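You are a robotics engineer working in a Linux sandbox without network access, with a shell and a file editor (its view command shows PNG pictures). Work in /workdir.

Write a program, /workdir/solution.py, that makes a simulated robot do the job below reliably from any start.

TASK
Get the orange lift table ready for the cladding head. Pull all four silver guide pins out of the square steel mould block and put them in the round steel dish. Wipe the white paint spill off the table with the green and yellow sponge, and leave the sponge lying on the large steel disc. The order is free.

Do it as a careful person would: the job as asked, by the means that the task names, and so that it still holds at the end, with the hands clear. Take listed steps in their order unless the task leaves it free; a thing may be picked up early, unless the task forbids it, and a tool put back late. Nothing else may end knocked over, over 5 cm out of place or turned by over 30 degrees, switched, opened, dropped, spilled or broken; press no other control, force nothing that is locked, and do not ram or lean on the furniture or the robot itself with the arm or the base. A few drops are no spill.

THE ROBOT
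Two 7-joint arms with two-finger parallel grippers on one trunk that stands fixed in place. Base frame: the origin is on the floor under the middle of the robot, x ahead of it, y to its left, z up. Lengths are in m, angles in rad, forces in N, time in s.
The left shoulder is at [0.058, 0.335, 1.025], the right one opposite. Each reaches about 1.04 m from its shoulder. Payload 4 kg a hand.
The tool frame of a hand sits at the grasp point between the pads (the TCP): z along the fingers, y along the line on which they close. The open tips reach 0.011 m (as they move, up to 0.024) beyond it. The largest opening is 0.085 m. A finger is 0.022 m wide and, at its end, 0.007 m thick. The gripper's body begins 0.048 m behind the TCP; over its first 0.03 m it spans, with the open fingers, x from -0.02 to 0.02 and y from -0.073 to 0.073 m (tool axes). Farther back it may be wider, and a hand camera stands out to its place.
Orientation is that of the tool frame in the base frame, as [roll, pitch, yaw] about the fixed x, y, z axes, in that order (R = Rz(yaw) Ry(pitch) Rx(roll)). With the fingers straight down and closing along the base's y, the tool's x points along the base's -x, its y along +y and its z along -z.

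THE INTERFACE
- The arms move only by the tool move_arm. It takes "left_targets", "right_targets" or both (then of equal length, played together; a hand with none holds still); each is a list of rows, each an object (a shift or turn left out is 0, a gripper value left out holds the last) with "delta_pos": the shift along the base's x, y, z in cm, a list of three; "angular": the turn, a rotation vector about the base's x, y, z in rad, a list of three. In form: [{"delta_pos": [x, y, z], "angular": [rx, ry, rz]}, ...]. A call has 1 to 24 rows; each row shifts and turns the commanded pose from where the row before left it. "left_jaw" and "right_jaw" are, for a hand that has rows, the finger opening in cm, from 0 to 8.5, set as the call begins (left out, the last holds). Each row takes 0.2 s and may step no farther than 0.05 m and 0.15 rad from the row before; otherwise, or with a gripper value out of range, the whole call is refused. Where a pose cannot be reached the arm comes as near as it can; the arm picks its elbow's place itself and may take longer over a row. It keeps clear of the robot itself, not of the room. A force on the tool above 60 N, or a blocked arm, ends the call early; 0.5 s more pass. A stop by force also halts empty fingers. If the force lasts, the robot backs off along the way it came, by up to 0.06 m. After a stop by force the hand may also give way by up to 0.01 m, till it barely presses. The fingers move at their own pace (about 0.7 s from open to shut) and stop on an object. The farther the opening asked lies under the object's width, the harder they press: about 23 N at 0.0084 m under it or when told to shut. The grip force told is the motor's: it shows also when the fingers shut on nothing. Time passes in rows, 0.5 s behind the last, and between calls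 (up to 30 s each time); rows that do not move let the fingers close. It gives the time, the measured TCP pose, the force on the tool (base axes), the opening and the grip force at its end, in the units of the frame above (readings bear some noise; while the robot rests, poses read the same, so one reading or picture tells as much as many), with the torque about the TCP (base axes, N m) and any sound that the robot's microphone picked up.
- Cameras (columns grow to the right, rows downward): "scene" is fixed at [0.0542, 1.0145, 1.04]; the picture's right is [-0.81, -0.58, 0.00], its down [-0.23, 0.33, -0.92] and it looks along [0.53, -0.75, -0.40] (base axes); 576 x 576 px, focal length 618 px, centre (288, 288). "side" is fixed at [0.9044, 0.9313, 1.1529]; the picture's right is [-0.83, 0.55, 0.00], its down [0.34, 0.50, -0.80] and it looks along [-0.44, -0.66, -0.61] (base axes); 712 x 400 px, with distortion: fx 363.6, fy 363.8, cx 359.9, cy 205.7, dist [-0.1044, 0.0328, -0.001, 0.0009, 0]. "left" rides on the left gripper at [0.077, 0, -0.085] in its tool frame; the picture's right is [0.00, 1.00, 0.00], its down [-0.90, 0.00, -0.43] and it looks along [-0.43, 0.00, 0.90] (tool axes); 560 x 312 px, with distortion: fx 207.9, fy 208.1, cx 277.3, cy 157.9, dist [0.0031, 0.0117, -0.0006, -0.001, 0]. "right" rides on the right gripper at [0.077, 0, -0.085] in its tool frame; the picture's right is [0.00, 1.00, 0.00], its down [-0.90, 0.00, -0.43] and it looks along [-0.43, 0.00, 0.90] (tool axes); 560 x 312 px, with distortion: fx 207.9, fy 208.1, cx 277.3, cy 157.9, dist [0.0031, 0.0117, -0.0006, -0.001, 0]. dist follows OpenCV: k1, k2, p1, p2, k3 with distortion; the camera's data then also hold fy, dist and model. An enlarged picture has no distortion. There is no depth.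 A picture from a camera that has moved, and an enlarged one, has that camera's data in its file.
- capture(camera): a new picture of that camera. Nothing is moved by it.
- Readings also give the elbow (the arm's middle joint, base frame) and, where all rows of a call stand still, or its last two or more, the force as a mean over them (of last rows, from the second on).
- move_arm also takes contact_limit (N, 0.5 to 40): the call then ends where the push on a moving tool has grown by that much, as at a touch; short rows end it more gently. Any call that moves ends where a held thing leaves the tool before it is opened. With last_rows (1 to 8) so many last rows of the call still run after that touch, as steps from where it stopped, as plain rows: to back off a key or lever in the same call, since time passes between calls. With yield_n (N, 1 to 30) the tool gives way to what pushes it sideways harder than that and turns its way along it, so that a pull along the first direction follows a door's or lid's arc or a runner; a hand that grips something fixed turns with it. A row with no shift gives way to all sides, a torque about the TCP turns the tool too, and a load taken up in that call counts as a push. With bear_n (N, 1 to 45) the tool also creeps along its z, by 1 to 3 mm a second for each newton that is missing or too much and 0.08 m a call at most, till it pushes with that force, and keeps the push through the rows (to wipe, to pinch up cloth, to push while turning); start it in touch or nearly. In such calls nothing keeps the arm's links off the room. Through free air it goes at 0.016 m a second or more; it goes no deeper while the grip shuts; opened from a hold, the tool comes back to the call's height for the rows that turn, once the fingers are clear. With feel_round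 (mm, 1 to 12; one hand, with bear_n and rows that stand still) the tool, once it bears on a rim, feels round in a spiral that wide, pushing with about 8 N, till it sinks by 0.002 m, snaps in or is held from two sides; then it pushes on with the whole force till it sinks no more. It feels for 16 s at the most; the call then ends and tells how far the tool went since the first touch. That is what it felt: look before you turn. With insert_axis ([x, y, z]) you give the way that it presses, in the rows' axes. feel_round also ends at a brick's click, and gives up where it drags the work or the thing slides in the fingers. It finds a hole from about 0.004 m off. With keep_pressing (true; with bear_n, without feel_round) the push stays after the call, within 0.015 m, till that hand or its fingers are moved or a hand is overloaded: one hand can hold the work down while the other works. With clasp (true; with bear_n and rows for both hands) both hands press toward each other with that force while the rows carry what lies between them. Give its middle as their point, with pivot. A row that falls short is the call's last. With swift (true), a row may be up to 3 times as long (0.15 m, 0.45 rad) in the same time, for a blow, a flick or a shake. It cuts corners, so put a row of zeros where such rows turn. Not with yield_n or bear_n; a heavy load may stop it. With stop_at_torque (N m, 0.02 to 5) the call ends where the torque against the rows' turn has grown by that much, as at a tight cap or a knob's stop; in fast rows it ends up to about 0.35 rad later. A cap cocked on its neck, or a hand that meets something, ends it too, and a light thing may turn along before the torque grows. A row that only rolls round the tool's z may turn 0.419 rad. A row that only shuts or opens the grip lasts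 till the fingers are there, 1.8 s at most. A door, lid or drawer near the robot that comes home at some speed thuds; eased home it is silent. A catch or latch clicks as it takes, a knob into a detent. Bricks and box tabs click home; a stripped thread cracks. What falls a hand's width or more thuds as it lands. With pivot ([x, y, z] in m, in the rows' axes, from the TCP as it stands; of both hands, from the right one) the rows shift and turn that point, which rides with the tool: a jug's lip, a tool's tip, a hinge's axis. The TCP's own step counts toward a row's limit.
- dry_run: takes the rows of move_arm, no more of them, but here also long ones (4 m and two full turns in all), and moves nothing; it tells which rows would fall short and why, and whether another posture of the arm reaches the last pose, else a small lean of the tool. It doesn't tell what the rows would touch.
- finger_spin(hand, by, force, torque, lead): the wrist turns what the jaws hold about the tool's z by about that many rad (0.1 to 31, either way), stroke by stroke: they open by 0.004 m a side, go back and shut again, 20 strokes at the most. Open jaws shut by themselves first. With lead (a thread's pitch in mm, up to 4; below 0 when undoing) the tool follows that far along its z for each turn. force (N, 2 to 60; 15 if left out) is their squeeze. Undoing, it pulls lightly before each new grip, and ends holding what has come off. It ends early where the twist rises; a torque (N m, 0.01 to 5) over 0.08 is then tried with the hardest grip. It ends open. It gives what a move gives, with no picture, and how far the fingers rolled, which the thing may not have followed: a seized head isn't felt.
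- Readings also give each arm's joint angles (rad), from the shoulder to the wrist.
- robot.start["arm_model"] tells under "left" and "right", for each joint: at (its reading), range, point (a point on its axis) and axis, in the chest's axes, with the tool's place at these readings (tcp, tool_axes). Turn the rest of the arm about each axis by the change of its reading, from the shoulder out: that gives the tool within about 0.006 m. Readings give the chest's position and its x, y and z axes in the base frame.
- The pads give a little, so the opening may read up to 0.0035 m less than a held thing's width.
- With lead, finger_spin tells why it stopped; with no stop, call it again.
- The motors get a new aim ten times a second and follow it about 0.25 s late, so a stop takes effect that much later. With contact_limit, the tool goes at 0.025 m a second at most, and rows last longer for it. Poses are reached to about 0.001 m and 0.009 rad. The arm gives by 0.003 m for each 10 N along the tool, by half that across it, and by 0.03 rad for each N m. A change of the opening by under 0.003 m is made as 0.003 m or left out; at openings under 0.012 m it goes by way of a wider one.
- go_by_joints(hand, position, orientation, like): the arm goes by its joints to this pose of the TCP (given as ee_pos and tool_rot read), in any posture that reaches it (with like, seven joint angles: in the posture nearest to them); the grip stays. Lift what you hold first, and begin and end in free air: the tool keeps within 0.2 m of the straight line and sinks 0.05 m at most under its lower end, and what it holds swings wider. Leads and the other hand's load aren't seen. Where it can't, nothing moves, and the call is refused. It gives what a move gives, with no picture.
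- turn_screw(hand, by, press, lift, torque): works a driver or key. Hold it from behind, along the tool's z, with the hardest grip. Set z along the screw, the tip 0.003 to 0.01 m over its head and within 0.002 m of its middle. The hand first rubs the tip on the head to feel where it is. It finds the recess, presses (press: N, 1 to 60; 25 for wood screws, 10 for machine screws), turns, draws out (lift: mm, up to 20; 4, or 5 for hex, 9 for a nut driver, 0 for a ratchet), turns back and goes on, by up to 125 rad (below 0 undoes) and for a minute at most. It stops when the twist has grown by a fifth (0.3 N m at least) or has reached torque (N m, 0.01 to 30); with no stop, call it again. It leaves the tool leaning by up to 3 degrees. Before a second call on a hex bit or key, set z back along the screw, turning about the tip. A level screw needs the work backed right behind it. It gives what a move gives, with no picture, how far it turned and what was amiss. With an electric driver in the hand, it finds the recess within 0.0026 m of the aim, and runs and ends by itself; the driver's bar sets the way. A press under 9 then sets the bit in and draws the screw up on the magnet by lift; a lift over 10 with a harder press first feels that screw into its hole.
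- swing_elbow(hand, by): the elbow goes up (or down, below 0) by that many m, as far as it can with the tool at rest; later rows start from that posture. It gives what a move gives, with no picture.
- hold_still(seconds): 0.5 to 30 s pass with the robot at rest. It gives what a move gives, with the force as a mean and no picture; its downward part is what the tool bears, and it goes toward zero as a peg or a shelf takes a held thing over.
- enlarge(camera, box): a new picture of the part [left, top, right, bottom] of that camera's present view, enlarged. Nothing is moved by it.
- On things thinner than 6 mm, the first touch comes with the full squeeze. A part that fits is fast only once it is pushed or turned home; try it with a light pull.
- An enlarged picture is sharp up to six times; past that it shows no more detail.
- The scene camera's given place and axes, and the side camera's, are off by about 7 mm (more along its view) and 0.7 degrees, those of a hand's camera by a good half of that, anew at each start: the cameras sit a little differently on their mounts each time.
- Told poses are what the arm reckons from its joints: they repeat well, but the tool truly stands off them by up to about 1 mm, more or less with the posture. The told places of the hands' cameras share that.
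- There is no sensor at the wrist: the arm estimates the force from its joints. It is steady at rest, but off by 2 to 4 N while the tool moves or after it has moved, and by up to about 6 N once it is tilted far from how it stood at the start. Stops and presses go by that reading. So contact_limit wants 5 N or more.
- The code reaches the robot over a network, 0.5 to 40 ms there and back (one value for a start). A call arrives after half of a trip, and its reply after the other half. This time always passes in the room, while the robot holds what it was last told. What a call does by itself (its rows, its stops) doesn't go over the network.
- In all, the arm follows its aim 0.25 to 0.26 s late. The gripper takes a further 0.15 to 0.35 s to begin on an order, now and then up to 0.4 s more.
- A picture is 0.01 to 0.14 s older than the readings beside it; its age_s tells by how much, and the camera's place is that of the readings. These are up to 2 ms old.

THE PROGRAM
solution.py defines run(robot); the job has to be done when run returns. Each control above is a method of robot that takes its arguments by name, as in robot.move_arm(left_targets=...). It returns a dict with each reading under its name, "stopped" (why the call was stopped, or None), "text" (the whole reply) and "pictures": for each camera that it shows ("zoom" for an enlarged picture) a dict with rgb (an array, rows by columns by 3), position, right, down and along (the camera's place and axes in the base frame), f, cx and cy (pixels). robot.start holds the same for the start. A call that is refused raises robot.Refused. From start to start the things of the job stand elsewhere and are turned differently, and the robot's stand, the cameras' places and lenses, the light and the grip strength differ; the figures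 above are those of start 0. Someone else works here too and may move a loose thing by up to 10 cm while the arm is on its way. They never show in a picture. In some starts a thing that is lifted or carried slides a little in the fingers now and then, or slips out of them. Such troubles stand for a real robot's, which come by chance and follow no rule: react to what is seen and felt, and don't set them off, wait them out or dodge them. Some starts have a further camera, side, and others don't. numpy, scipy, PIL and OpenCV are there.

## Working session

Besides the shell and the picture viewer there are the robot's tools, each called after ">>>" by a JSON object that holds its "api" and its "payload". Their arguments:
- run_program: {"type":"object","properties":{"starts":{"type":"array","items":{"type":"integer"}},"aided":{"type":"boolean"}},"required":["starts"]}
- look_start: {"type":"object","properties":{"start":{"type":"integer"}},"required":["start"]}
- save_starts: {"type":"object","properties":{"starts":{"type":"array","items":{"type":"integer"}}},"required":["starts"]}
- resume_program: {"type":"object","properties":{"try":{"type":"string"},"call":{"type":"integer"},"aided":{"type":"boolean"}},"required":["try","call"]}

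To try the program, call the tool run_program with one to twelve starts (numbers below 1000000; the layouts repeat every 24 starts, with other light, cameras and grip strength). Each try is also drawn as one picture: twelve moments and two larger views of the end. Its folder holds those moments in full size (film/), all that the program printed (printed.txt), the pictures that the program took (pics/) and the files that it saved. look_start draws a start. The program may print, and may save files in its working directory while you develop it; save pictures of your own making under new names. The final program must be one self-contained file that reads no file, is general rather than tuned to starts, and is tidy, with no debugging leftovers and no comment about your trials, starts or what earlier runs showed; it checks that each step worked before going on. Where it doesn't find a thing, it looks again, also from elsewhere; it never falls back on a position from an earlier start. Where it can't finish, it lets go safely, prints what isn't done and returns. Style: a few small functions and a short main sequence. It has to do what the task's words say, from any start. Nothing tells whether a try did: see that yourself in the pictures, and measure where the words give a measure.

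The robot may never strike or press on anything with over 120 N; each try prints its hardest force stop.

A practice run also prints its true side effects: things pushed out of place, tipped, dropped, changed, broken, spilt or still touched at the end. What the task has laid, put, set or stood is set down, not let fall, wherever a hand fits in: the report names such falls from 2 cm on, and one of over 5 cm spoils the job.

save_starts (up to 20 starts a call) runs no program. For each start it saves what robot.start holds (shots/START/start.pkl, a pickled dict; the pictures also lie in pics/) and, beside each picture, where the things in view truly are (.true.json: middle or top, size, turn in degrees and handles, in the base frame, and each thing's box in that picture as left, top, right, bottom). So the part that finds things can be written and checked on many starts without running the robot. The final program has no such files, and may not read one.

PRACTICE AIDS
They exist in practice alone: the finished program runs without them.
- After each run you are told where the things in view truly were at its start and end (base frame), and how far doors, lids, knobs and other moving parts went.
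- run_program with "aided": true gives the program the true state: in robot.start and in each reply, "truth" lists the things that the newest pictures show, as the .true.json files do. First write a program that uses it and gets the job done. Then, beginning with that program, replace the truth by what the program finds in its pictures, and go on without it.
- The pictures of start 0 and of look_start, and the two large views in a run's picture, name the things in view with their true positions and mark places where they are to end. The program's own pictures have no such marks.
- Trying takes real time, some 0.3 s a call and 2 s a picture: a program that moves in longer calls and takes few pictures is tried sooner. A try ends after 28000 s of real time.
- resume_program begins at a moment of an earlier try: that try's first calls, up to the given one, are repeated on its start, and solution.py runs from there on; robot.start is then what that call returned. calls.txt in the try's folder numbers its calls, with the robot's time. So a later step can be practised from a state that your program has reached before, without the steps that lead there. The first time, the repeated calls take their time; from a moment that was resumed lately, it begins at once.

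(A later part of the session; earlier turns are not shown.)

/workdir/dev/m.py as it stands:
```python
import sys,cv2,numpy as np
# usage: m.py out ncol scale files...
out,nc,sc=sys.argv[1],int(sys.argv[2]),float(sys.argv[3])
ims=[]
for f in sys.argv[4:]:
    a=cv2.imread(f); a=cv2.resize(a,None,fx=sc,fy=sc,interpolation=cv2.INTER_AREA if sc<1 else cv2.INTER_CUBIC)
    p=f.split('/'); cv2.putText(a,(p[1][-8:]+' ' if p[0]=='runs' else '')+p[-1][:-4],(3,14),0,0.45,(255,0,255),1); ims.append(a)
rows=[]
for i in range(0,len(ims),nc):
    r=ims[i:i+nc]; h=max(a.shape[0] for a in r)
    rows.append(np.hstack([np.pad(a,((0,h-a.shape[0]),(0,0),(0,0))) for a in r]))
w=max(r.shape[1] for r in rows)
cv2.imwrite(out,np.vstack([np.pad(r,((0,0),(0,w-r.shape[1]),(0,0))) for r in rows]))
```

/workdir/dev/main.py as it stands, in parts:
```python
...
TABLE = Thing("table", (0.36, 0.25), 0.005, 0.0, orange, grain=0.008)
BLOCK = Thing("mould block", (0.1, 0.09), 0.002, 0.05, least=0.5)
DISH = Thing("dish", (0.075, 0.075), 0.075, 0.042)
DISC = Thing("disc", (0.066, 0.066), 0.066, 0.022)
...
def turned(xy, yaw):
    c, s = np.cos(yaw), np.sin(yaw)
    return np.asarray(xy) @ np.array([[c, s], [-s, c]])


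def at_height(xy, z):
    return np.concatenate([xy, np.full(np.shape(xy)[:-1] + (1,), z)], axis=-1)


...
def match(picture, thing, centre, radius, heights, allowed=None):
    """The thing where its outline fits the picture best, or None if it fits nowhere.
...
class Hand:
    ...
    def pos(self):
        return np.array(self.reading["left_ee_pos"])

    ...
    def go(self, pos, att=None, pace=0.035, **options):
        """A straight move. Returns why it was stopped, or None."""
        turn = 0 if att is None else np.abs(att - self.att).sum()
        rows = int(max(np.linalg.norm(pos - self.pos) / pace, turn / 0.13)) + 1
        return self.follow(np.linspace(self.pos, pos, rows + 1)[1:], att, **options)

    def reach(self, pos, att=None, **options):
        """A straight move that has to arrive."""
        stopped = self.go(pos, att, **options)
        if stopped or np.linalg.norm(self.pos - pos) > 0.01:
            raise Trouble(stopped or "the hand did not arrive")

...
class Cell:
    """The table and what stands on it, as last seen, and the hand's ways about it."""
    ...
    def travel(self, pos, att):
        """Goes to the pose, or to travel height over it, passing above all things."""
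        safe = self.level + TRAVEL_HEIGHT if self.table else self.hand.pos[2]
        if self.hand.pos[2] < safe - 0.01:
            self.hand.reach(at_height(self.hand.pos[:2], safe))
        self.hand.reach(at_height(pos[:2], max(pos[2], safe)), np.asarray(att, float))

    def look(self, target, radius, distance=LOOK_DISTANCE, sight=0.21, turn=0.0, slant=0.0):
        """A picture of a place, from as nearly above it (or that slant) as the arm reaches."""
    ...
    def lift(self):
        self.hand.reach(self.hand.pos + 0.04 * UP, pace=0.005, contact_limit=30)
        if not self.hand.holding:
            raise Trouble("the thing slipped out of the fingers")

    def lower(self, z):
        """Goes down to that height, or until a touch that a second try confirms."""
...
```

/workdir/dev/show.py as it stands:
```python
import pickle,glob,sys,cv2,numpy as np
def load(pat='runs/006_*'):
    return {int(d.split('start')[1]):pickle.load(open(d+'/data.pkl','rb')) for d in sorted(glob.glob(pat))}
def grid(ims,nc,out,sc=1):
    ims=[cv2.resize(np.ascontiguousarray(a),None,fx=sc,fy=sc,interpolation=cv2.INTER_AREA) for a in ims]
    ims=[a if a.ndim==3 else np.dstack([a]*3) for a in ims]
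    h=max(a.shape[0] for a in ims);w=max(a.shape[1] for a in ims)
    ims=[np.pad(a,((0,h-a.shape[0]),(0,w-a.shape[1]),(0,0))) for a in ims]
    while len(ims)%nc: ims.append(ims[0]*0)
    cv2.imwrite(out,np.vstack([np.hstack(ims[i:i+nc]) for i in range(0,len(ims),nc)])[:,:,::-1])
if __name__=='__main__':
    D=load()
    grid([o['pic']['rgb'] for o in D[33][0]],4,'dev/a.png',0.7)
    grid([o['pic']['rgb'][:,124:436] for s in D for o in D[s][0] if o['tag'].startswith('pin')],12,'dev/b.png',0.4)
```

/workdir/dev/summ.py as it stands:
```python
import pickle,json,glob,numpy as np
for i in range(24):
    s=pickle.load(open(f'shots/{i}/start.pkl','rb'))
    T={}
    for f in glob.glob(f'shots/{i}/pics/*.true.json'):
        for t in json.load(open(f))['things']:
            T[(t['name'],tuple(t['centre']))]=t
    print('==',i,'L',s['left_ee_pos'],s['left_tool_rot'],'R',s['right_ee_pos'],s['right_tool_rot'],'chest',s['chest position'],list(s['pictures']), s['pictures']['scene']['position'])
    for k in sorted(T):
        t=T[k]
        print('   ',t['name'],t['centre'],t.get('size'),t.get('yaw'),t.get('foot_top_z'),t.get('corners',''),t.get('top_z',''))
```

```bash
cd /workdir && python dev/summ.py | head -60; cat shots/0/pics/*left.true.json | head -80; nproc; free -g
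```

```text
== 0 L [0.4642, 0.6249, 0.8239] [3.14, 0.002, 3.142] R [0.4602, 0.013, 0.811] [-3.141, 0.002, -3.141] chest [0.0, -0.0001, 1.0249] ['scene', 'right', 'left', 'side'] [0.0542 1.0145 1.04  ]
    guide pin [0.466, 0.196, 0.564] [0.021, 0.021, 0.058] -135.0 [0.535, 0.593]  
    guide pin [0.568, 0.105, 0.564] [0.021, 0.021, 0.058] -135.0 [0.535, 0.593]  
    guide pin [0.571, 0.312, 0.564] [0.021, 0.021, 0.058] -135.0 [0.535, 0.593]  
    guide pin [0.672, 0.221, 0.564] [0.021, 0.021, 0.058] -135.0 [0.535, 0.593]  
    large steel disc [0.775, 0.359, 0.526] [0.132, 0.132, 0.022] -56.0 [0.515, 0.537]  
    lift table top [0.599, 0.256, 0.507] None None None  
    mould block [0.569, 0.209, 0.54] [0.2, 0.18, 0.05] -132.0 [0.515, 0.565]  
    sponge [0.67, 0.586, 0.531] None None None [[0.698, 0.54, 0.518], [0.701, 0.63, 0.532], [0.641, 0.632, 0.518], [0.638, 0.542, 0.518]] 0.547
    steel parts dish [0.348, 0.144, 0.536] [0.15, 0.146, 0.042] -51.0 [0.515, 0.557]  
== 1 L [0.3978, 0.5566, 0.8608] [3.141, 0.0, 3.14] R [0.4601, 0.0053, 0.8418] [3.142, 0.0, -3.142] chest [-0.0001, -0.0001, 1.0248] ['scene', 'right', 'left', 'side'] [0.1228 1.1084 0.9562]
    guide pin [0.502, 0.232, 0.564] [0.021, 0.021, 0.058] -135.0 [0.535, 0.593]  
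    guide pin [0.603, 0.141, 0.564] [0.021, 0.021, 0.058] -135.0 [0.535, 0.593]  
    guide pin [0.606, 0.348, 0.564] [0.021, 0.021, 0.058] -135.0 [0.535, 0.593]  
    guide pin [0.707, 0.257, 0.564] [0.021, 0.021, 0.058] -135.0 [0.535, 0.593]  
    large steel disc [0.824, 0.459, 0.526] [0.132, 0.132, 0.022] 161.0 [0.515, 0.537]  
    mould block [0.605, 0.244, 0.54] [0.2, 0.18, 0.05] -132.0 [0.515, 0.565]  
    sponge [0.64, 0.542, 0.531] None None None [[0.668, 0.497, 0.544], [0.693, 0.551, 0.518], [0.611, 0.588, 0.518], [0.587, 0.534, 0.518]] 0.547
    steel parts dish [0.412, 0.131, 0.536] [0.15, 0.146, 0.042] 158.0 [0.515, 0.557]  
== 2 L [0.3816, 0.4526, 0.8233] [3.142, 0.0, -3.14] R [0.4517, 0.0832, 0.7819] [3.141, 0.0, -3.139] chest [0.0001, 0.0001, 1.0249] ['scene', 'right', 'left', 'side'] [ 0.419  -0.5532  1.0309]
    guide pin [0.466, 0.196, 0.564] [0.021, 0.021, 0.058] -135.0 [0.535, 0.593]  
    guide pin [0.568, 0.105, 0.564] [0.021, 0.021, 0.058] -135.0 [0.535, 0.593]  
    guide pin [0.571, 0.312, 0.564] [0.021, 0.021, 0.058] -135.0 [0.535, 0.593]  
    guide pin [0.672, 0.221, 0.564] [0.021, 0.021, 0.058] -135.0 [0.535, 0.593]  
    large steel disc [0.797, 0.415, 0.526] [0.132, 0.132, 0.022] -21.0 [0.515, 0.537]  
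    lift table top [0.599, 0.256, 0.507] None None None  
    mould block [0.569, 0.209, 0.54] [0.2, 0.18, 0.05] -132.0 [0.515, 0.565]  
    sponge [0.643, 0.565, 0.531] None None None [[0.66, 0.514, 0.532], [0.684, 0.6, 0.544], [0.626, 0.616, 0.518], [0.602, 0.53, 0.518]] 0.547
    steel parts dish [0.336, 0.18, 0.536] [0.15, 0.146, 0.042] -135.0 [0.515, 0.557]  
== 3 L [0.4394, 0.5292, 0.873] [3.141, 0.0, -3.141] R [0.4586, -0.034, 0.786] [-3.142, 0.0, 3.141] chest [0.0, 0.0001, 1.0248] ['scene', 'right', 'left', 'side'] [1.2585 0.5367 0.9285]
    guide pin [0.466, 0.196, 0.564] [0.021, 0.021, 0.058] -135.0 [0.535, 0.593]  
    guide pin [0.568, 0.105, 0.564] [0.021, 0.021, 0.058] -135.0 [0.535, 0.593]  
    guide pin [0.571, 0.312, 0.564] [0.021, 0.021, 0.058] -135.0 [0.535, 0.593]  
    guide pin [0.672, 0.221, 0.564] [0.021, 0.021, 0.058] -135.0 [0.535, 0.593]  
    large steel disc [0.818, 0.281, 0.526] [0.132, 0.132, 0.022] -111.0 [0.515, 0.537]  
    lift table top [0.599, 0.256, 0.507] None None None  
    mould block [0.569, 0.209, 0.54] [0.2, 0.18, 0.05] -132.0 [0.515, 0.565]  
    sponge [0.647, 0.384, 0.531] None None None [[0.701, 0.386, 0.544], [0.666, 0.435, 0.518], [0.593, 0.382, 0.518], [0.628, 0.334, 0.518]] 0.547
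    steel parts dish [0.346, 0.146, 0.536] [0.15, 0.146, 0.042] -143.0 [0.515, 0.557]  
== 4 L [0.4109, 0.4938, 0.7931] [-3.142, 0.0, 3.141] R [0.4594, 0.0262, 0.8394] [-3.141, 0.0, 3.142] chest [0.0, -0.0, 1.025] ['scene', 'right', 'left', 'side'] [0.9647 0.9198 0.9722]
    guide pin [0.466, 0.196, 0.564] [0.021, 0.021, 0.058] -135.0 [0.535, 0.593]  
    guide pin [0.568, 0.105, 0.564] [0.021, 0.021, 0.058] -135.0 [0.535, 0.593]  
    guide pin [0.571, 0.312, 0.564] [0.021, 0.021, 0.058] -135.0 [0.535, 0.593]  
    guide pin [0.672, 0.221, 0.564] [0.021, 0.021, 0.058] -135.0 [0.535, 0.593]  
    large steel disc [0.8, 0.33, 0.526] [0.132, 0.132, 0.022] 36.0 [0.515, 0.537]  
    lift table top [0.599, 0.256, 0.507] None None None  
    mould block [0.569, 0.209, 0.54] [0.2, 0.18, 0.05] -132.0 [0.515, 0.565]  
    sponge [0.621, 0.525, 0.531] None None None [[0.664, 0.492, 0.518], [0.635, 0.577, 0.532], [0.578, 0.557, 0.518], [0.607, 0.473, 0.518]] 0.547
    steel parts dish [0.389, 0.293, 0.536] [0.15, 0.146, 0.042] -140.0 [0.515, 0.557]  
== 5 L [0.3953, 0.43, 0.8132] [-3.142, 0.0, 3.142] R [0.4546, 0.0705, 0.8165] [3.141, 0.0, 3.142] chest [0.0, 0.0001, 1.0248] ['scene', 'right', 'left', 'side'] [1.2361 0.7623 1.0366]
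    guide pin [0.502, 0.232, 0.564] [0.021, 0.021, 0.058] -135.0 [0.535, 0.593]  
    guide pin [0.603, 0.141, 0.564] [0.021, 0.021, 0.058] -135.0 [0.535, 0.593]  
    guide pin [0.606, 0.348, 0.564] [0.021, 0.021, 0.058] -135.0 [0.535, 0.593]  
    guide pin [0.707, 0.257, 0.564] [0.021, 0.021, 0.058] -135.0 [0.535, 0.593]  
    large steel disc [0.826, 0.395, 0.526] [0.132, 0.132, 0.022] 157.0 [0.515, 0.537]  
    lift table top [0.635, 0.292, 0.507] None None None  
    mould block [0.605, 0.244, 0.54] [0.2, 0.18, 0.05] -132.0 [0.515, 0.565]  
    sponge [0.727, 0.602, 0.531] None None None [[0.777, 0.58, 0.518], [0.766, 0.639, 0.518], [0.678, 0.624, 0.532], [0.689, 0.564, 0.518]] 0.547
    steel parts dish [0.39, 0.142, 0.536] [0.15, 0.146, 0.042] -112.0 [0.515, 0.557]  
== 6 L [0.4589, 0.5439, 0.7864] [3.14, 0.0, -3.142] R [0.46, -0.0018, 0.8572] [-3.141, 0.0, -3.141] chest [0.0002, -0.0, 1.0247] ['scene', 'right', 'left', 'side'] [1.29   0.1569 1.0554]
{"time_s": 0.0, "things": [{"name": "guide pin", "centre": [0.571, 0.312, 0.564], "size": [0.021, 0.021, 0.058], "yaw": -135.0, "tilt": 0, "foot_top_z": [0.535, 0.593], "box": [92, 166, 116, 183]}, {"name": "steel parts dish", "centre": [0.348, 0.144, 0.536], "size": [0.15, 0.146, 0.042], "yaw": -51.0, "tilt": 0, "foot_top_z": [0.515, 0.557], "box": [-28, -6, 13, 83]}, {"name": "guide pin", "centre": [0.466, 0.196, 0.564], "size": [0.021, 0.021, 0.058], "yaw": -135.0, "tilt": 0, "foot_top_z": [0.535, 0.593], "box": [-20, 108, 20, 125]}, {"name": "guide pin", "centre": [0.672, 0.221, 0.564], "size": [0.021, 0.021, 0.058], "yaw": -135.0, "tilt": 0, "foot_top_z": [0.535, 0.593], "box": [64, 210, 87, 227]}, {"name": "guide pin", "centre": [0.568, 0.105, 0.564], "size": [0.021, 0.021, 0.058], "yaw": -135.0, "tilt": 0, "foot_top_z":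 [0.535, 0.593], "box": [-20, 165, -4, 180]}, {"name": "sponge", "centre": [0.67, 0.586, 0.531], "corners": [[0.698, 0.54, 0.518], [0.701, 0.63, 0.532], [0.641, 0.632, 0.518], [0.638, 0.542, 0.518]], "top_z": 0.547, "box": [237, 186, 282, 218]}, {"name": "large steel disc", "centre": [0.775, 0.359, 0.526], "size": [0.132, 0.132, 0.022], "yaw": -56.0, "tilt": 0, "foot_top_z": [0.515, 0.537], "box": [140, 212, 199, 252]}, {"name": "mould block", "centre": [0.569, 0.209, 0.54], "size": [0.2, 0.18, 0.05], "yaw": -132.0, "tilt": 0, "foot_top_z": [0.515, 0.565], "box": [-22, 89, 142, 227]}, {"name": "lift table top", "centre": [0.599, 0.256, 0.507], "moves": "slides", "axis": [0.0, 0.0, 1.0], "now": -0.0, "shut_open": [-0.16, 0.16], "box": [-29, -13, 299, 301]}]}2
               total        used        free      shared  buff/cache   available
Mem:               3           0           3           0           0           3
Swap:              0           0           0Traceback (most recent call last):
  File "/workdir/dev/summ.py", line 11, in <module>
    print('   ',t['name'],t['centre'],t.get('size'),t.get('yaw'),t.get('foot_top_z'),t.get('corners',''),t.get('top_z',''))
    ~~~~~^^^^^^^^^^^^^^^^^^^^^^^^^^^^^^^^^^^^^^^^^^^^^^^^^^^^^^^^^^^^^^^^^^^^^^^^^^^^^^^^^^^^^^^^^^^^^^^^^^^^^^^^^^^^^^^^^^
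BrokenPipeError: [Errno 32] Broken pipe
```

```bash
cd /workdir && R=runs/007_start28/pics && python dev/m.py dev/a.png 2 1.0 $R/110_zoom.png $R/112_zoom.png $R/179_zoom.png $R/242_zoom.png; ls $R | tail -30; cat runs/007_start28/calls.txt | head -5
```

```text
112_zoom.json
112_zoom.png
114_zoom.json
114_zoom.png
116_zoom.json
116_zoom.png
167_zoom.json
167_zoom.png
176_zoom.json
176_zoom.png
179_zoom.json
179_zoom.png
181_zoom.json
181_zoom.png
183_zoom.json
183_zoom.png
231_zoom.json
231_zoom.png
240_zoom.json
240_zoom.png
242_zoom.json
242_zoom.png
244_zoom.json
244_zoom.png
246_zoom.json
246_zoom.png
268_zoom.json
268_zoom.png
278_zoom.json
278_zoom.png
1 3.9 s move_arm
2 9.2 s move_arm
3 10.1 s move_arm
4 10.1 s enlarge
5 14.4 s move_arm
```

View /workdir/dev/a.png

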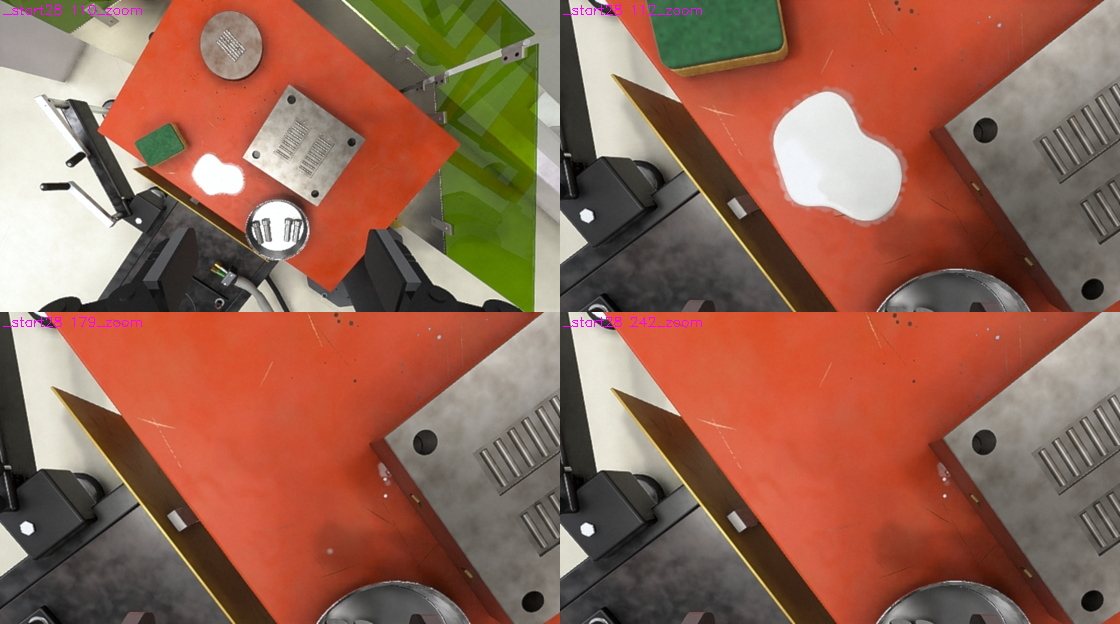

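```bash
cd /workdir && R=runs/007_start28/pics && python - <<'E'
import cv2,numpy as np
R='runs/007_start28/pics/'
ims=[cv2.resize(cv2.imread(R+f'{n}_zoom.png')[60:290,190:460],None,fx=2,fy=2,interpolation=cv2.INTER_CUBIC) for n in (112,179,242)]
cv2.imwrite('dev/a.png',np.hstack(ims))
E
sed -n 126,182p runs/007_start28/trace.txt | cut -c1-260
```

```text
#95 149.5 jaw<grip<take_sponge 2 {'left_jaw': 8.5} [0.5691, 0.5036, 0.7777] [3.14, -0.241, 0.317] F [1.8, 1.4, -0.5] w 0.085 0.1  
#96 152.6 travel<grip<take_sponge 13  [0.6223, 0.5259, 0.6409] [3.14, -0.204, -1.238] F [0.6, 1.8, -1.1] w 0.085 0.1  
#97 156.7 grip<take_sponge<clear_spill 18 {'contact_limit': 12} [0.6222, 0.5256, 0.5514] [3.138, -0.197, -1.241] F [-0.9, 1.4, -0.1] w 0.085 0.1  
#98 158.4 jaw<grip<take_sponge 2 {'left_jaw': 4.0} [0.6237, 0.5264, 0.554] [3.14, -0.197, -1.241] F [-2.3, 0.1, 4.0] w 0.042 6.5  
#99 160.7 lift<take_sponge<clear_spill 9 {'contact_limit': 30} [0.623, 0.5259, 0.5911] [3.14, -0.197, -1.241] F [1.2, 0.7, -0.2] w 0.041 5.0  
wipe plan [np.float64(0.0057), np.float64(0.0041), np.float64(0.0042), np.float64(0.004), np.float64(0.004), np.float64(0.0041), np.float64(0.0043), np.float64(0.0045), np.float64(0.0043), np.float64(0.0045), np.float64(0.0048), np.float64(0.0048), np.float64(
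#100 164.1 travel<wipe<clear_spill 2  [0.6228, 0.5256, 0.6406] [3.14, -0.197, -1.241] F [0.3, 1.8, 0.3] w 0.041 5.0  
#101 165.2 travel<wipe<clear_spill 3  [0.585, 0.4455, 0.6421] [-3.137, -0.199, -0.857] F [1.5, 0.3, 0.8] w 0.041 5.1  
#102 166.6 wipe<clear_spill 4  [0.5871, 0.4465, 0.571] [-3.142, -0.197, -0.859] F [1.1, 0.6, 1.0] w 0.041 4.7  
#103 168.6 lower<wipe<clear_spill 9 {'contact_limit': 6} [0.588, 0.4463, 0.5553] [3.142, -0.199, -0.86] F [-0.4, 0.6, 4.2] w 0.041 6.1 stopped in row 7 (left hand): the force on the tool changed by as much as was asked; the commanded pose now lies on the row's
#104 169.9 lower<wipe<clear_spill 5 {'contact_limit': 6} [0.5889, 0.4467, 0.5526] [-3.138, -0.203, -0.86] F [-0.2, 1.6, 3.6] w 0.042 6.7 stopped in row 4 (left hand): the force on the tool changed by as much as was asked; the commanded pose now lies on the row
#105 171.2 lower<wipe<clear_spill 5 {'contact_limit': 6} [0.5892, 0.4469, 0.551] [-3.138, -0.203, -0.86] F [-1.5, 0.3, 4.2] w 0.042 7.1 stopped in row 4 (left hand): the force on the tool changed by as much as was asked; the commanded pose now lies on the row'
#106 176.6 wipe<clear_spill<_run_code 24 {'bear_n': 8} [0.4823, 0.4356, 0.5475] [-3.131, -0.201, -0.853] F [2.5, 3.9, 6.4] w 0.042 8.6  
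#107 181.8 wipe<clear_spill<_run_code 24 {'bear_n': 8} [0.5801, 0.4506, 0.549] [3.129, -0.204, -0.857] F [1.8, -2.3, 6.3] w 0.042 7.2  
#108 187.2 wipe<clear_spill<_run_code 24 {'bear_n': 8} [0.4782, 0.4164, 0.5476] [-3.136, -0.196, -0.852] F [0.9, 5.3, 7.3] w 0.042 7.6  
#109 192.5 wipe<clear_spill<_run_code 24 {'bear_n': 8} [0.5755, 0.4941, 0.5475] [3.14, -0.202, -0.859] F [1.1, -2.0, 7.9] w 0.042 8.1  
#110 197.8 wipe<clear_spill<_run_code 24 {'bear_n': 8} [0.5484, 0.3962, 0.5468] [3.133, -0.196, -0.859] F [-3.2, -1.2, 8.9] w 0.042 8.0  
#111 203.1 wipe<clear_spill<_run_code 24 {'bear_n': 8} [0.5061, 0.4174, 0.547] [-3.131, -0.197, -0.85] F [-1.4, 3.4, 8.3] w 0.042 8.3  
#112 208.4 wipe<clear_spill<_run_code 24 {'bear_n': 8} [0.5162, 0.4173, 0.547] [-3.136, -0.197, -0.855] F [-0.6, 5.7, 7.8] w 0.042 8.1  
#113 213.7 wipe<clear_spill<_run_code 24 {'bear_n': 8} [0.5245, 0.4332, 0.547] [-3.14, -0.209, -0.86] F [0.8, -2.4, 7.2] w 0.042 7.8  
#114 219.0 wipe<clear_spill<_run_code 24 {'bear_n': 8} [0.5468, 0.4858, 0.548] [3.128, -0.194, -0.852] F [-4.8, -0.8, 8.0] w 0.042 8.3  
#115 224.3 wipe<clear_spill<_run_code 24 {'bear_n': 8} [0.5338, 0.4931, 0.5476] [3.135, -0.201, -0.855] F [-1.7, -2.7, 9.7] w 0.042 7.4  
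#116 229.6 wipe<clear_spill<_run_code 24 {'bear_n': 8} [0.4924, 0.4283, 0.5475] [-3.138, -0.206, -0.857] F [1.6, -4.7, 8.3] w 0.042 7.8  
#117 234.9 wipe<clear_spill<_run_code 24 {'bear_n': 8} [0.5756, 0.4157, 0.5476] [-3.129, -0.19, -0.851] F [0.3, 5.2, 8.7] w 0.042 8.0  
#118 240.2 wipe<clear_spill<_run_code 24 {'bear_n': 8} [0.5106, 0.4878, 0.5475] [3.129, -0.201, -0.862] F [-1.3, -2.5, 7.5] w 0.042 7.4  
#119 245.6 wipe<clear_spill<_run_code 24 {'bear_n': 8} [0.5623, 0.3977, 0.5481] [-3.136, -0.204, -0.854] F [2.6, 3.2, 8.0] w 0.042 7.8  
#120 250.9 wipe<clear_spill<_run_code 24 {'bear_n': 8} [0.5227, 0.5082, 0.5475] [3.131, -0.196, -0.855] F [-2.9, -4.3, 6.0] w 0.042 8.1  
#121 256.2 wipe<clear_spill<_run_code 24 {'bear_n': 8} [0.5546, 0.528, 0.5479] [-3.131, -0.203, -0.857] F [1.6, -1.7, 8.4] w 0.042 7.5  
#122 261.5 wipe<clear_spill<_run_code 24 {'bear_n': 8} [0.53, 0.3809, 0.547] [3.13, -0.194, -0.855] F [-1.6, -1.1, 8.9] w 0.042 8.0  
#123 266.8 wipe<clear_spill<_run_code 24 {'bear_n': 8} [0.5371, 0.5186, 0.547] [-3.121, -0.203, -0.857] F [3.6, 3.2, 7.9] w 0.042 8.0  
#124 272.1 wipe<clear_spill<_run_code 24 {'bear_n': 8} [0.5588, 0.3922, 0.5465] [3.123, -0.192, -0.857] F [-3.9, 0.4, 8.9] w 0.042 8.4  
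#125 277.4 wipe<clear_spill<_run_code 24 {'bear_n': 8} [0.5116, 0.4552, 0.5474] [-3.133, -0.206, -0.855] F [1.2, 4.2, 8.4] w 0.042 7.6  
#126 282.7 wipe<clear_spill<_run_code 24 {'bear_n': 8} [0.5578, 0.4914, 0.5483] [-3.138, -0.21, -0.862] F [1.8, -3.8, 9.0] w 0.042 7.6  
#127 288.0 wipe<clear_spill<_run_code 24 {'bear_n': 8} [0.5615, 0.4605, 0.5481] [3.133, -0.199, -0.855] F [0.1, -3.4, 8.4] w 0.042 7.9  
#128 293.3 wipe<clear_spill<_run_code 24 {'bear_n': 8} [0.5321, 0.4675, 0.5485] [-3.131, -0.199, -0.857] F [5.3, 2.6, 7.9] w 0.042 7.8  
#129 295.2 wipe<clear_spill<_run_code 7 {'bear_n': 8} [0.5428, 0.4353, 0.5475] [3.131, -0.194, -0.857] F [-3.1, -0.9, 10.0] w 0.042 7.6  
#130 297.7 lift<wipe<clear_spill 9 {'contact_limit': 30} [0.5429, 0.4376, 0.5831] [3.131, -0.196, -0.857] F [1.4, 0.8, -1.7] w 0.041 4.7  
#131 298.6 travel<look<find 2  [0.5424, 0.4374, 0.6412] [3.131, -0.194, -0.855] F [-0.8, 0.0, -1.2] w 0.041 4.6  
#132 300.7 travel<look<find 8  [0.7295, 0.3319, 0.6883] [-3.14, -0.063, -0.009] F [-0.5, 0.4, -1.2] w 0.041 4.7  
#133 enlarge {'camera': 'left', 'box': [137, 0, 417, 195]}
match disc [0.8    0.3317 0.5384 0.    ] 0.648 0.641
#134 301.8 travel<put_sponge<clear_spill 3  [0.7999, 0.3316, 0.6414] [-3.141, -0.195, -0.007] F [0.1, 0.6, -0.1] w 0.041 4.7  
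#135 303.1 put_sponge<clear_spill 3  [0.8006, 0.3322, 0.596] [3.141, -0.208, -0.005] F [1.2, 0.7, 0.0] w 0.041 4.7  
#136 305.1 lower<put_sponge<clear_spill 10 {'contact_limit': 6} [0.8014, 0.3314, 0.5787] [3.141, -0.21, -0.005] F [-1.2, 0.4, 2.7] w 0.041 5.6 stopped in row 8 (left hand): the force on the tool changed by as much as was asked; the commanded pose now lies on t
#137 306.7 lower<put_sponge<clear_spill 6 {'contact_limit': 6} [0.803, 0.3316, 0.5744] [-3.141, -0.211, -0.006] F [-0.2, -1.5, 4.8] w 0.042 6.7 stopped in row 5 (left hand): the force on the tool changed by as much as was asked; the commanded pose now lies on 
#138 308.2 lower<put_sponge<clear_spill 5 {'contact_limit': 6} [0.8051, 0.3314, 0.5732] [3.142, -0.22, -0.005] F [-0.6, -0.1, 5.3] w 0.042 6.9 stopped in row 5 (left hand): the force on the tool changed by as much as was asked; the commanded pose now lies on t
#139 310.2 jaw<let_go<put_sponge 2 {'left_jaw': 8.5} [0.8053, 0.3313, 0.5731] [-3.142, -0.222, -0.003] F [0.3, -0.3, 0.1] w 0.085 0.1  
#140 311.5 let_go<put_sponge<clear_spill 4  [0.804, 0.3315, 0.6376] [-3.14, -0.215, -0.005] F [0.0, 0.1, -1.0] w 0.085 0.0  
#141 313.2 travel<look<find 5  [0.7451, 0.3327, 0.8005] [-3.14, -0.234, -0.005] F [1.4, 0.4, -0.2] w 0.085 0.1  
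#142 enlarge {'camera': 'left', 'box': [180, 4, 373, 203]}
match sponge [ 0.8125  0.3335  0.5484 -0.0054] 0.581 0.579
match sponge [0.8081 0.3326 0.5704 0.0027] 0.896 0.865
#143 315.6 travel<look<see_paint 9  [0.471, 0.4035, 0.7452] [3.138, -0.239, 0.168] F [-1.1, 1.7, 0.8] w 0.085 0.0  
#144 enlarge {'camera': 'left', 'box': [193, 20, 361, 192]}
paint [np.int32(12), np.int32(8)]
#145 318.0 travel<look<find 9  [0.7448, 0.33, 0.7672] [3.142, -0.231, -0.007] F [-1.5, 1.1, -0.4] w 0.085 0.0  
#146 enlarge {'camera': 'left', 'box': [180, 4, 373, 203]}
```

View /workdir/dev/a.png

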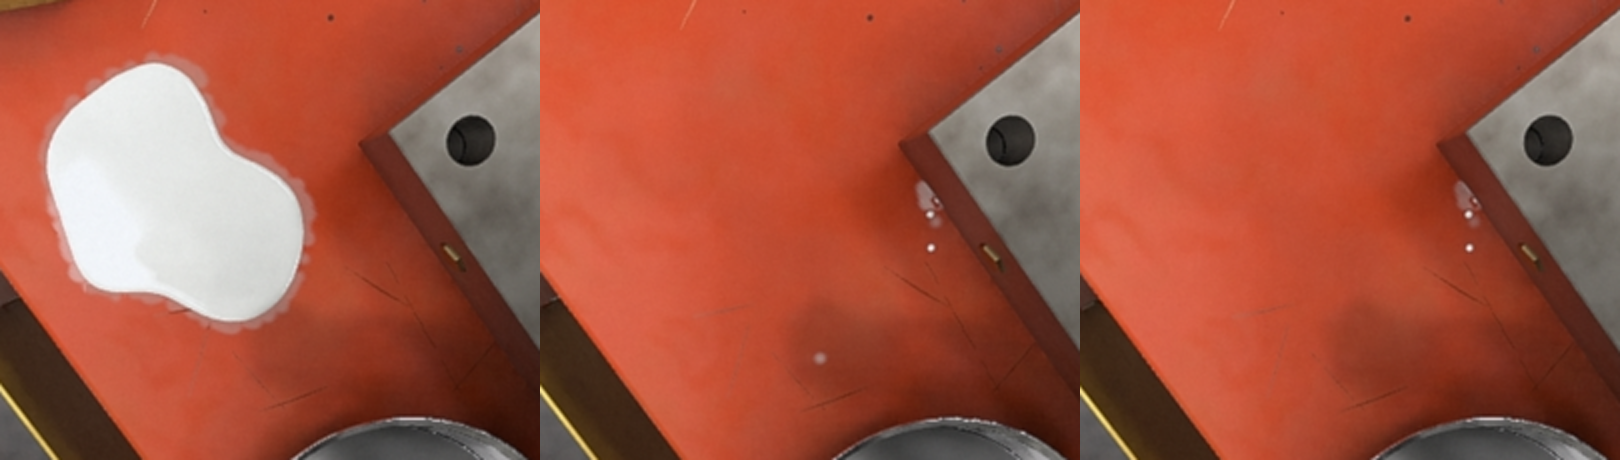

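```bash
cd /workdir && cat > dev/x1.py <<'E'

# ---- experiment
def setup(robot):
    r = robot.capture(camera='left')
    class R: pass
    st = dict(robot.start); st['pictures'] = r['pictures']
    robot.start = st
    cell = Cell(robot)
    cell.table = replace(TABLE, pos=np.array([0.599, 0.256, 0.5164]), yaw=0.838)
    cell.block = replace(BLOCK, pos=np.array([0.5703, 0.2097, 0.5664]), yaw=0.83)
    cell.hand.mount_error = np.array([0.0022, -0.0017, -0.0135])
    cell.loose = {'dish': replace(DISH, pos=np.array([0.3904, 0.2936, 0.5584])), 'disc': replace(DISC, pos=np.array([0.8006, 0.3312, 0.5384]))}
    cell.hand.opening = 0.04
    return cell
def snap(cell, c):
    p = cell.look(c, 0.13, 0.24, sight=0.38)
def run(robot):
    cell = setup(robot); h = cell.hand
    c = np.array([0.535, 0.452, cell.level])
    att = np.array([-0.74, 0.2, 0])
    snap(cell, c)
    def down(xy):
        cell.travel(at_height(xy, cell.level), att)
        h.reach(at_height(xy, cell.level + 0.055), att, pace=0.02)
        cell.lower(cell.level + 0.02)
    def drag(xy, pace):
        h.go(at_height(xy, h.pos[2]), att, pace=pace, bear_n=8, insert_axis=[0, 0, -1])
    along = turned([1, 0], 0.83)
    # dab
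    down(c[:2])
    robot.move_arm(left_targets=[{}] * 15, bear_n=8, insert_axis=[0, 0, -1])
    h.reading = robot.hold_still(seconds=0.5)
    cell.lift(); snap(cell, c)
    # slow stroke
    down(c[:2] + 0.09 * along)
    drag(c[:2], 0.004)
    cell.lift(); snap(cell, c)
    # fast stroke
    down(c[:2] - 0.075 * along)
    drag(c[:2], 0.015)
    cell.lift(); snap(cell, c)
E
cat > dev/mk.sh <<'E'
#!/bin/bash
# mk.sh [experiment file]
cd /workdir; cat dev/main.py $1 dev/tail.py > solution.py
E
chmod +x dev/mk.sh; dev/mk.sh dev/x1.py
python - <<'E'
import json,cv2,numpy as np
R='runs/007_start28/pics/'
j=json.load(open(R+'112_zoom.json')); print(j)
im=cv2.imread(R+'112_zoom.png'); m=(im[...,0]>190)&(im[...,2]>190); m[:,:200]=0; m[:,360:]=0;m[250:]=0
v,u=np.nonzero(m)
ray=np.array(j['along'])+np.outer((u-j['cx'])/j['f'],j['right'])+np.outer((v-j['cy'])/j['f'],j['down'])
p=np.array(j['position'])+[0,0,0.013]; P=p+ray*((0.5164-p[2])/ray[:,2])[:,None]
print(P.mean(0),P.min(0),P.max(0))
E
```

```text
{'position': [0.5261, 0.4134, 0.8432], 'right': [0.1647, -0.9864, 0.0052], 'down': [-0.9656, -0.1603, 0.2047], 'along': [-0.201, -0.0388, -0.9788], 'f': 378.6, 'cx': 280.3, 'cy': 249.6, 'age_s': 0.111}
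[0.53438732 0.41786856 0.5164    ] [0.48689112 0.35772344 0.5164    ] [0.5889756  0.47302648 0.5164    ]
```

```bash
cd /workdir && sed -i 's/c = np.array(\[0.535, 0.452, cell.level\])/c = np.array([0.535, 0.418, cell.level])/' dev/x1.py && dev/mk.sh dev/x1.py
```

```text
(no output)
```

>>> {"api": "resume_program", "payload": {"try": "007_start28", "call": 100}}

```text
start 28: the program ran to its end; ended at 220 s after 34 calls; force stops 0; side effects: sponge is still touched; picture: runs/008_start28/film.png
truly, at the start (base frame, m): guide pin middle [0.571, 0.312, 0.564], turned -135.0 degrees; steel parts dish middle [0.389, 0.293, 0.536], turned -140.0 degrees; guide pin middle [0.466, 0.196, 0.564], turned -135.0 degrees; guide pin middle [0.672, 0.221, 0.564], turned -135.0 degrees; guide pin middle [0.568, 0.105, 0.564], turned -135.0 degrees; sponge middle [0.621, 0.525, 0.531]; large steel disc middle [0.8, 0.33, 0.526], turned 36.0 degrees; mould block middle [0.569, 0.209, 0.54], turned -132.0 degrees; lift table top middle [0.599, 0.256, 0.507], slid to -0.0 (shut -0.16, open 0.16)
truly, at the end (base frame, m): guide pin middle [0.374, 0.248, 0.538], turned -105.0 degrees; steel parts dish middle [0.389, 0.293, 0.536], turned -140.0 degrees; guide pin middle [0.384, 0.341, 0.539], turned 99.0 degrees; guide pin middle [0.38, 0.269, 0.538], turned -85.0 degrees; guide pin middle [0.387, 0.318, 0.539], turned 98.0 degrees; sponge middle [0.464, 0.407, 0.639]; large steel disc middle [0.8, 0.33, 0.526], turned 36.0 degrees; lift table top middle [0.599, 0.256, 0.507], slid to -0.0 (shut -0.16, open 0.16); mould block middle [0.569, 0.209, 0.54], turned -132.0 degrees; outer lift cross arm middle [0.614, 0.271, 0.322], turned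 to -0.0 degrees (shut -22.0, open 26.0); inner lift cross arm middle [0.614, 0.271, 0.322], turned to -0.0 degrees (shut -22.0, open 26.0)
truly, parts that move: lift table top slides from -160 (shut) to 160 (open) mm: -0 at the start, -0 to -0 on the way, -0 at the end; inner lift cross arm turns from -22 (shut) to 26 (open) degrees: -0 at the start, -0 to -0 on the way, -0 at the end; outer lift cross arm turns from -22 (shut) to 26 (open) degrees: -0 at the start, -0 to -0 on the way, -0 at the end; right screen wing turns from 0 (shut) to 47 (open) degrees: -0 at the start, -0 to -0 on the way, -0 at the end; lift pump plunger slides from 0 (shut) to 40 (open) mm: -0 at the start, -0 to -0 on the way, -0 at the end; far inner jack crank turns from 0 (shut) to 1080 (open) degrees: -0 at the start, -0 to -0 on the way, -0 at the end
```

```bash
cd /workdir && python dev/m.py dev/a.png 2 1.3 runs/008_start28/pics/*zoom.png; grep -E "TEXT|drag" runs/008_start28/trace.txt | cut -c1-300
```

```text
#20 198.9 drag<_run_code 24 {'bear_n': 8} [0.5371, 0.4196, 0.5478] [-3.138, -0.197, -0.743] F [4.3, 4.8, 8.0] w 0.042 7.9  
#30 214.2 drag<_run_code 5 {'bear_n': 8} [0.5333, 0.415, 0.5493] [3.129, -0.199, -0.742] F [-4.4, -2.0, 8.7] w 0.042 7.4  
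```

View /workdir/dev/a.png

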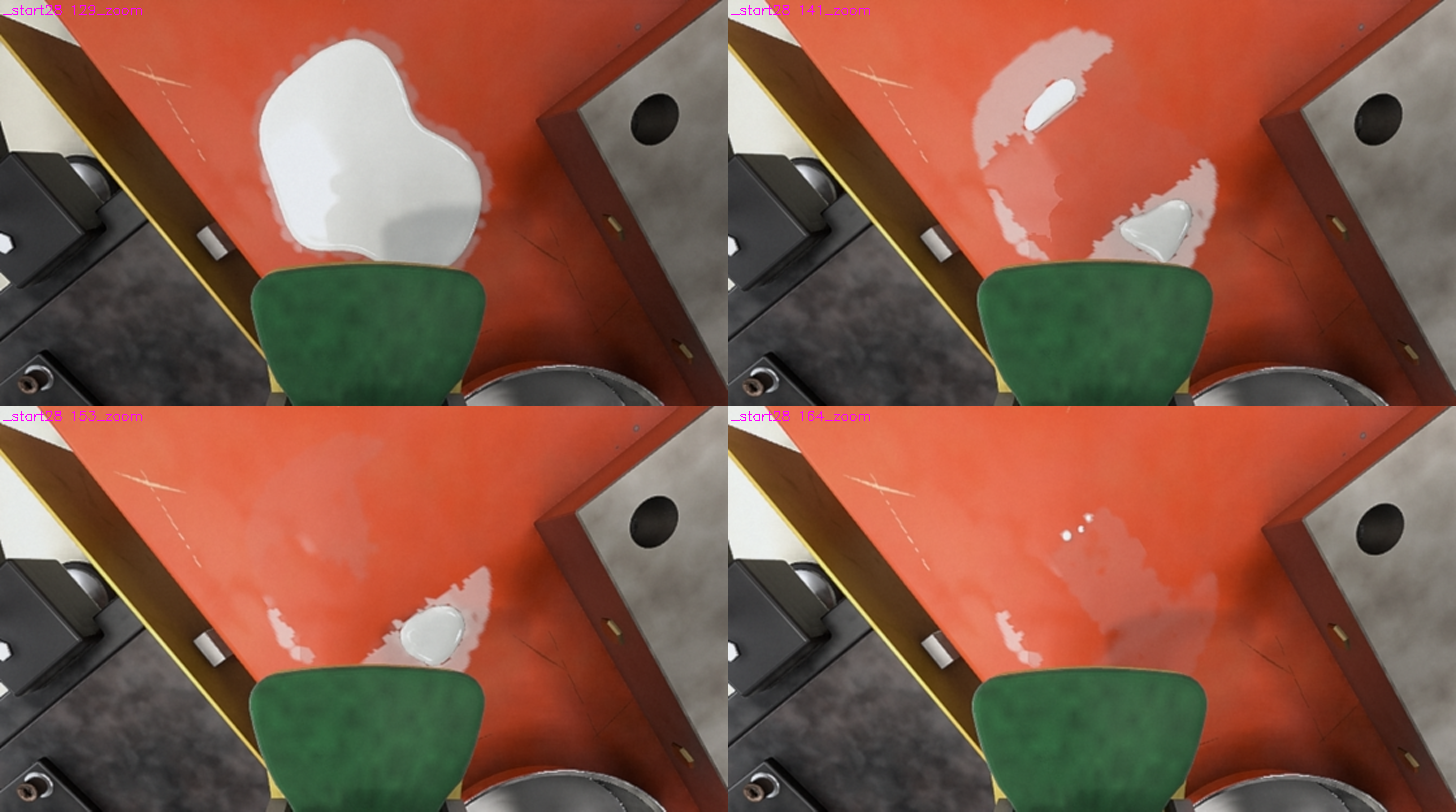

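```bash
cd /workdir && cat dev/e4.py | head -90; python - <<'E'
import sys; sys.path.insert(0,'dev')
from show import *
D=load()
print([(o['tag'],o['pic']['rgb'].shape[:2],round(o['pic']['f'])) for o in D[33][0]])
print(D[33][2]); print(D[33][1] if not isinstance(D[33][1],list) else D[33][1][:2])
E
```

```text
def run(robot):
    b = Bot(robot)
    T = robot.start['truth']
    get = lambda n: [np.array(t['centre']) for t in T if t['name'] == n]
    p, R = b.pose()
    pic0 = robot.start['pictures']['left']
    mount = R.inv().apply(pic0['position'] - p)
    print('mount', mount, R.inv().apply(pic0['along']), pic0['f'], pic0['rgb'].shape)
    H, W = pic0['rgb'].shape[:2]
    out = []
    def snap(tag, P=None, rad=None, box=None):
        p, R = b.pose()
        if box is None and P is None:
            box = [0, 0, W, H]
        if box is None:
            cam = dict(pic0); Rc = R * b0R.inv()
            cam['position'] = p + R.apply(mount)
            for k in ('right', 'down', 'along'): cam[k] = Rc.apply(pic0[k])
            uv = np.array([project(cam, P + rad*np.array([np.cos(a), np.sin(a), 0])) for a in np.arange(0, 6.3, 0.4)])
            box = [int(max(0, uv[:,0].min())), int(max(0, uv[:,1].min())), int(min(W, uv[:,0].max())), int(min(H, uv[:,1].max()))]
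        z = robot.enlarge(camera='left', box=box)['pictures']['zoom']
        out.append(dict(tag=tag, P=P, pic=z, ee=b.last['left_ee_pos'], rot=b.last['left_tool_rot'], w=b.last['left_width'], box=box))
    b0R = R
    def view(campos, yaw, tilt):
        R = tool(yaw, tilt)
        b.go(np.array(campos) - R.apply(mount), R)
    b.go([0.33, -0.3, 0.92], h='right')
    b.go([0.5, 0.4, 0.9], tool(1.6, 0))
    view([0.58, 0.335, 1.12], 0, 0.25); snap('first')
    view([0.6, 0.256, 1.12], -0.73, 0.22); snap('survey'); snap('survey2', np.array([0.6, 0.256, 0.515]), 0.3)
    B = get('mould block')[0] + [0, 0, 0.025]
    view(B + [0, 0, 0.3], -0.2, 0.25); snap('block', B, 0.16)
    pins = sorted(get('guide pin'), key=lambda p: p[0])
    for P in (pins[0], pins[-1]):
        P = P + [0, 0, 0.029]
        yaw = np.arctan2(P[1]-0.335, P[0]-0.058)
        view(P + [0, 0, 0.16], yaw, 0.52); snap('pin', P, 0.03)
        s = 0.06*np.array([-np.sin(yaw), np.cos(yaw), 0])
        view(P + [0, 0, 0.16] + s, yaw, 0.52); snap('pinL', P, 0.03)
        view(P + [0, 0, 0.16] - s, yaw, 0.52); snap('pinR', P, 0.03)
    for name, dz in (('steel parts dish', 0.021), ('large steel disc', 0.011), ('sponge', 0.016)):
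        for P in get(name):
            P = P + [0, 0, dz]
            yaw = np.arctan2(P[1]-0.335, P[0]-0.058)
            view(P + [0, 0, 0.25], yaw, 0.3 if P[0] < 0.7 else 0.6); snap(name, P, 0.11)
    P = B + [-0.07, 0.2, -0.05]
    view(P + [0, 0, 0.22], 0, 0.25); snap('spill', P, 0.11)
    b.go(P + [0.02, -0.02, 0.09], tool(0.84, 0)); snap('fingers', box=[int(W*0.25), int(H*0.5), int(W*0.75), int(H*0.95)])
    pickle.dump((out, T, mount), open('data.pkl', 'wb'))
[('first', (312, 560), 209), ('survey', (312, 560), 209), ('survey2', (312, 560), 314), ('block', (312, 560), 298), ('pin', (312, 560), 820), ('pinL', (312, 560), 832), ('pinR', (312, 560), 832), ('pin', (312, 560), 832), ('pinL', (312, 560), 832), ('pinR', (312, 560), 832), ('steel parts dish', (312, 560), 357), ('large steel disc', (312, 560), 350), ('sponge', (312, 560), 349), ('spill', (312, 560), 305), ('fingers', (312, 560), 417)]
[ 0.07746907 -0.00031983 -0.08434537]
[{'name': 'guide pin', 'centre': [0.571, 0.312, 0.564], 'size': [0.021, 0.021, 0.058], 'yaw': -135.0, 'tilt': 0, 'foot_top_z': [0.535, 0.593]}, {'name': 'steel parts dish', 'centre': [0.315, 0.148, 0.536], 'size': [0.15, 0.146, 0.042], 'yaw': 31.0, 'tilt': 0, 'foot_top_z': [0.515, 0.557]}]
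```

```bash
cd /workdir && cat > dev/t1.py <<'E'
import sys; sys.path.insert(0,'dev')
from show import *
import builtins
builtins.TRACE=lambda *a: print('   ',*[np.round(x,3) if not isinstance(x,str) else x for x in a])
from main import *
D=load()
ims=[]
for s,(out,T,m) in D.items():
    B=np.array([t['centre'] for t in T if t['name']=='mould block'][0]); c=B+[0.03,0.047,-0.025]
    print(s,c)
    for tag in ('first','survey'):
        p=[o['pic'] for o in out if o['tag']==tag][0]
        t=match(p,TABLE,c+[0.02,0.02,0],0.1,[0.515])
        im=p['rgb'].copy()
        if t:
            P=at_height(t.pos[:2]+turned(np.array([[1,1],[1,-1],[-1,-1],[-1,1]])*t.half,t.yaw),0.515)-p['position']
            uv=np.stack([p['cx']+p['f']*(P@p['right'])/(P@p['along']),p['cy']+p['f']*(P@p['down'])/(P@p['along'])],-1)
            cv2.polylines(im,[uv.astype('i4')],True,(0,0,255),1)
        ims.append(im)
grid_=sys.modules['show'].grid
grid_(ims,4,'dev/a.png',0.7)
E
python dev/t1.py
```

```text
24 [0.599 0.256 0.515]
    match table [0.602 0.254 0.515 0.789] 0.502 0.472
    match table [0.596 0.257 0.515 0.805] 0.604 0.531
26 [0.599 0.256 0.515]
    match table [0.604 0.26  0.515 0.79 ] 0.542 0.522
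    match table [0.605 0.259 0.515 0.791] 0.686 0.644
27 [0.599 0.256 0.515]
    match table [0.605 0.251 0.515 0.796] 0.579 0.524
    match table [0.598 0.251 0.515 0.808] 0.68 0.596
28 [0.599 0.256 0.515]
    match table [0.615 0.271 0.515 0.743] 0.376 0.361
    match table [0.603 0.277 0.515 0.783] 0.496 0.478
32 [0.635 0.22  0.515]
    match table [0.629 0.217 0.515 0.775] 0.537 0.521
    match table [0.61  0.238 0.515 0.844] 0.524 0.489
33 [0.599 0.256 0.515]
    match table [0.59  0.258 0.515 0.815] 0.453 0.428
    match table [0.589 0.265 0.515 0.802] 0.555 0.503
34 [0.635 0.22  0.515]
    match table [0.639 0.228 0.515 0.789] 0.462 0.432
    match table [0.612 0.24  0.515 0.862] 0.471 0.446
40 [0.67  0.256 0.515]
    match table [0.671 0.267 0.515 0.777] 0.422 0.405
    match table [0.65  0.283 0.515 0.838] 0.452 0.435
44 [0.599 0.256 0.515]
    match table [0.6   0.277 0.515 0.783] 0.372 0.362
    match table [0.602 0.276 0.515 0.78 ] 0.524 0.507
46 [0.635 0.291 0.515]
    match table [0.64  0.3   0.515 0.766] 0.448 0.432
    match table [0.635 0.302 0.515 0.79 ] 0.538 0.501
```

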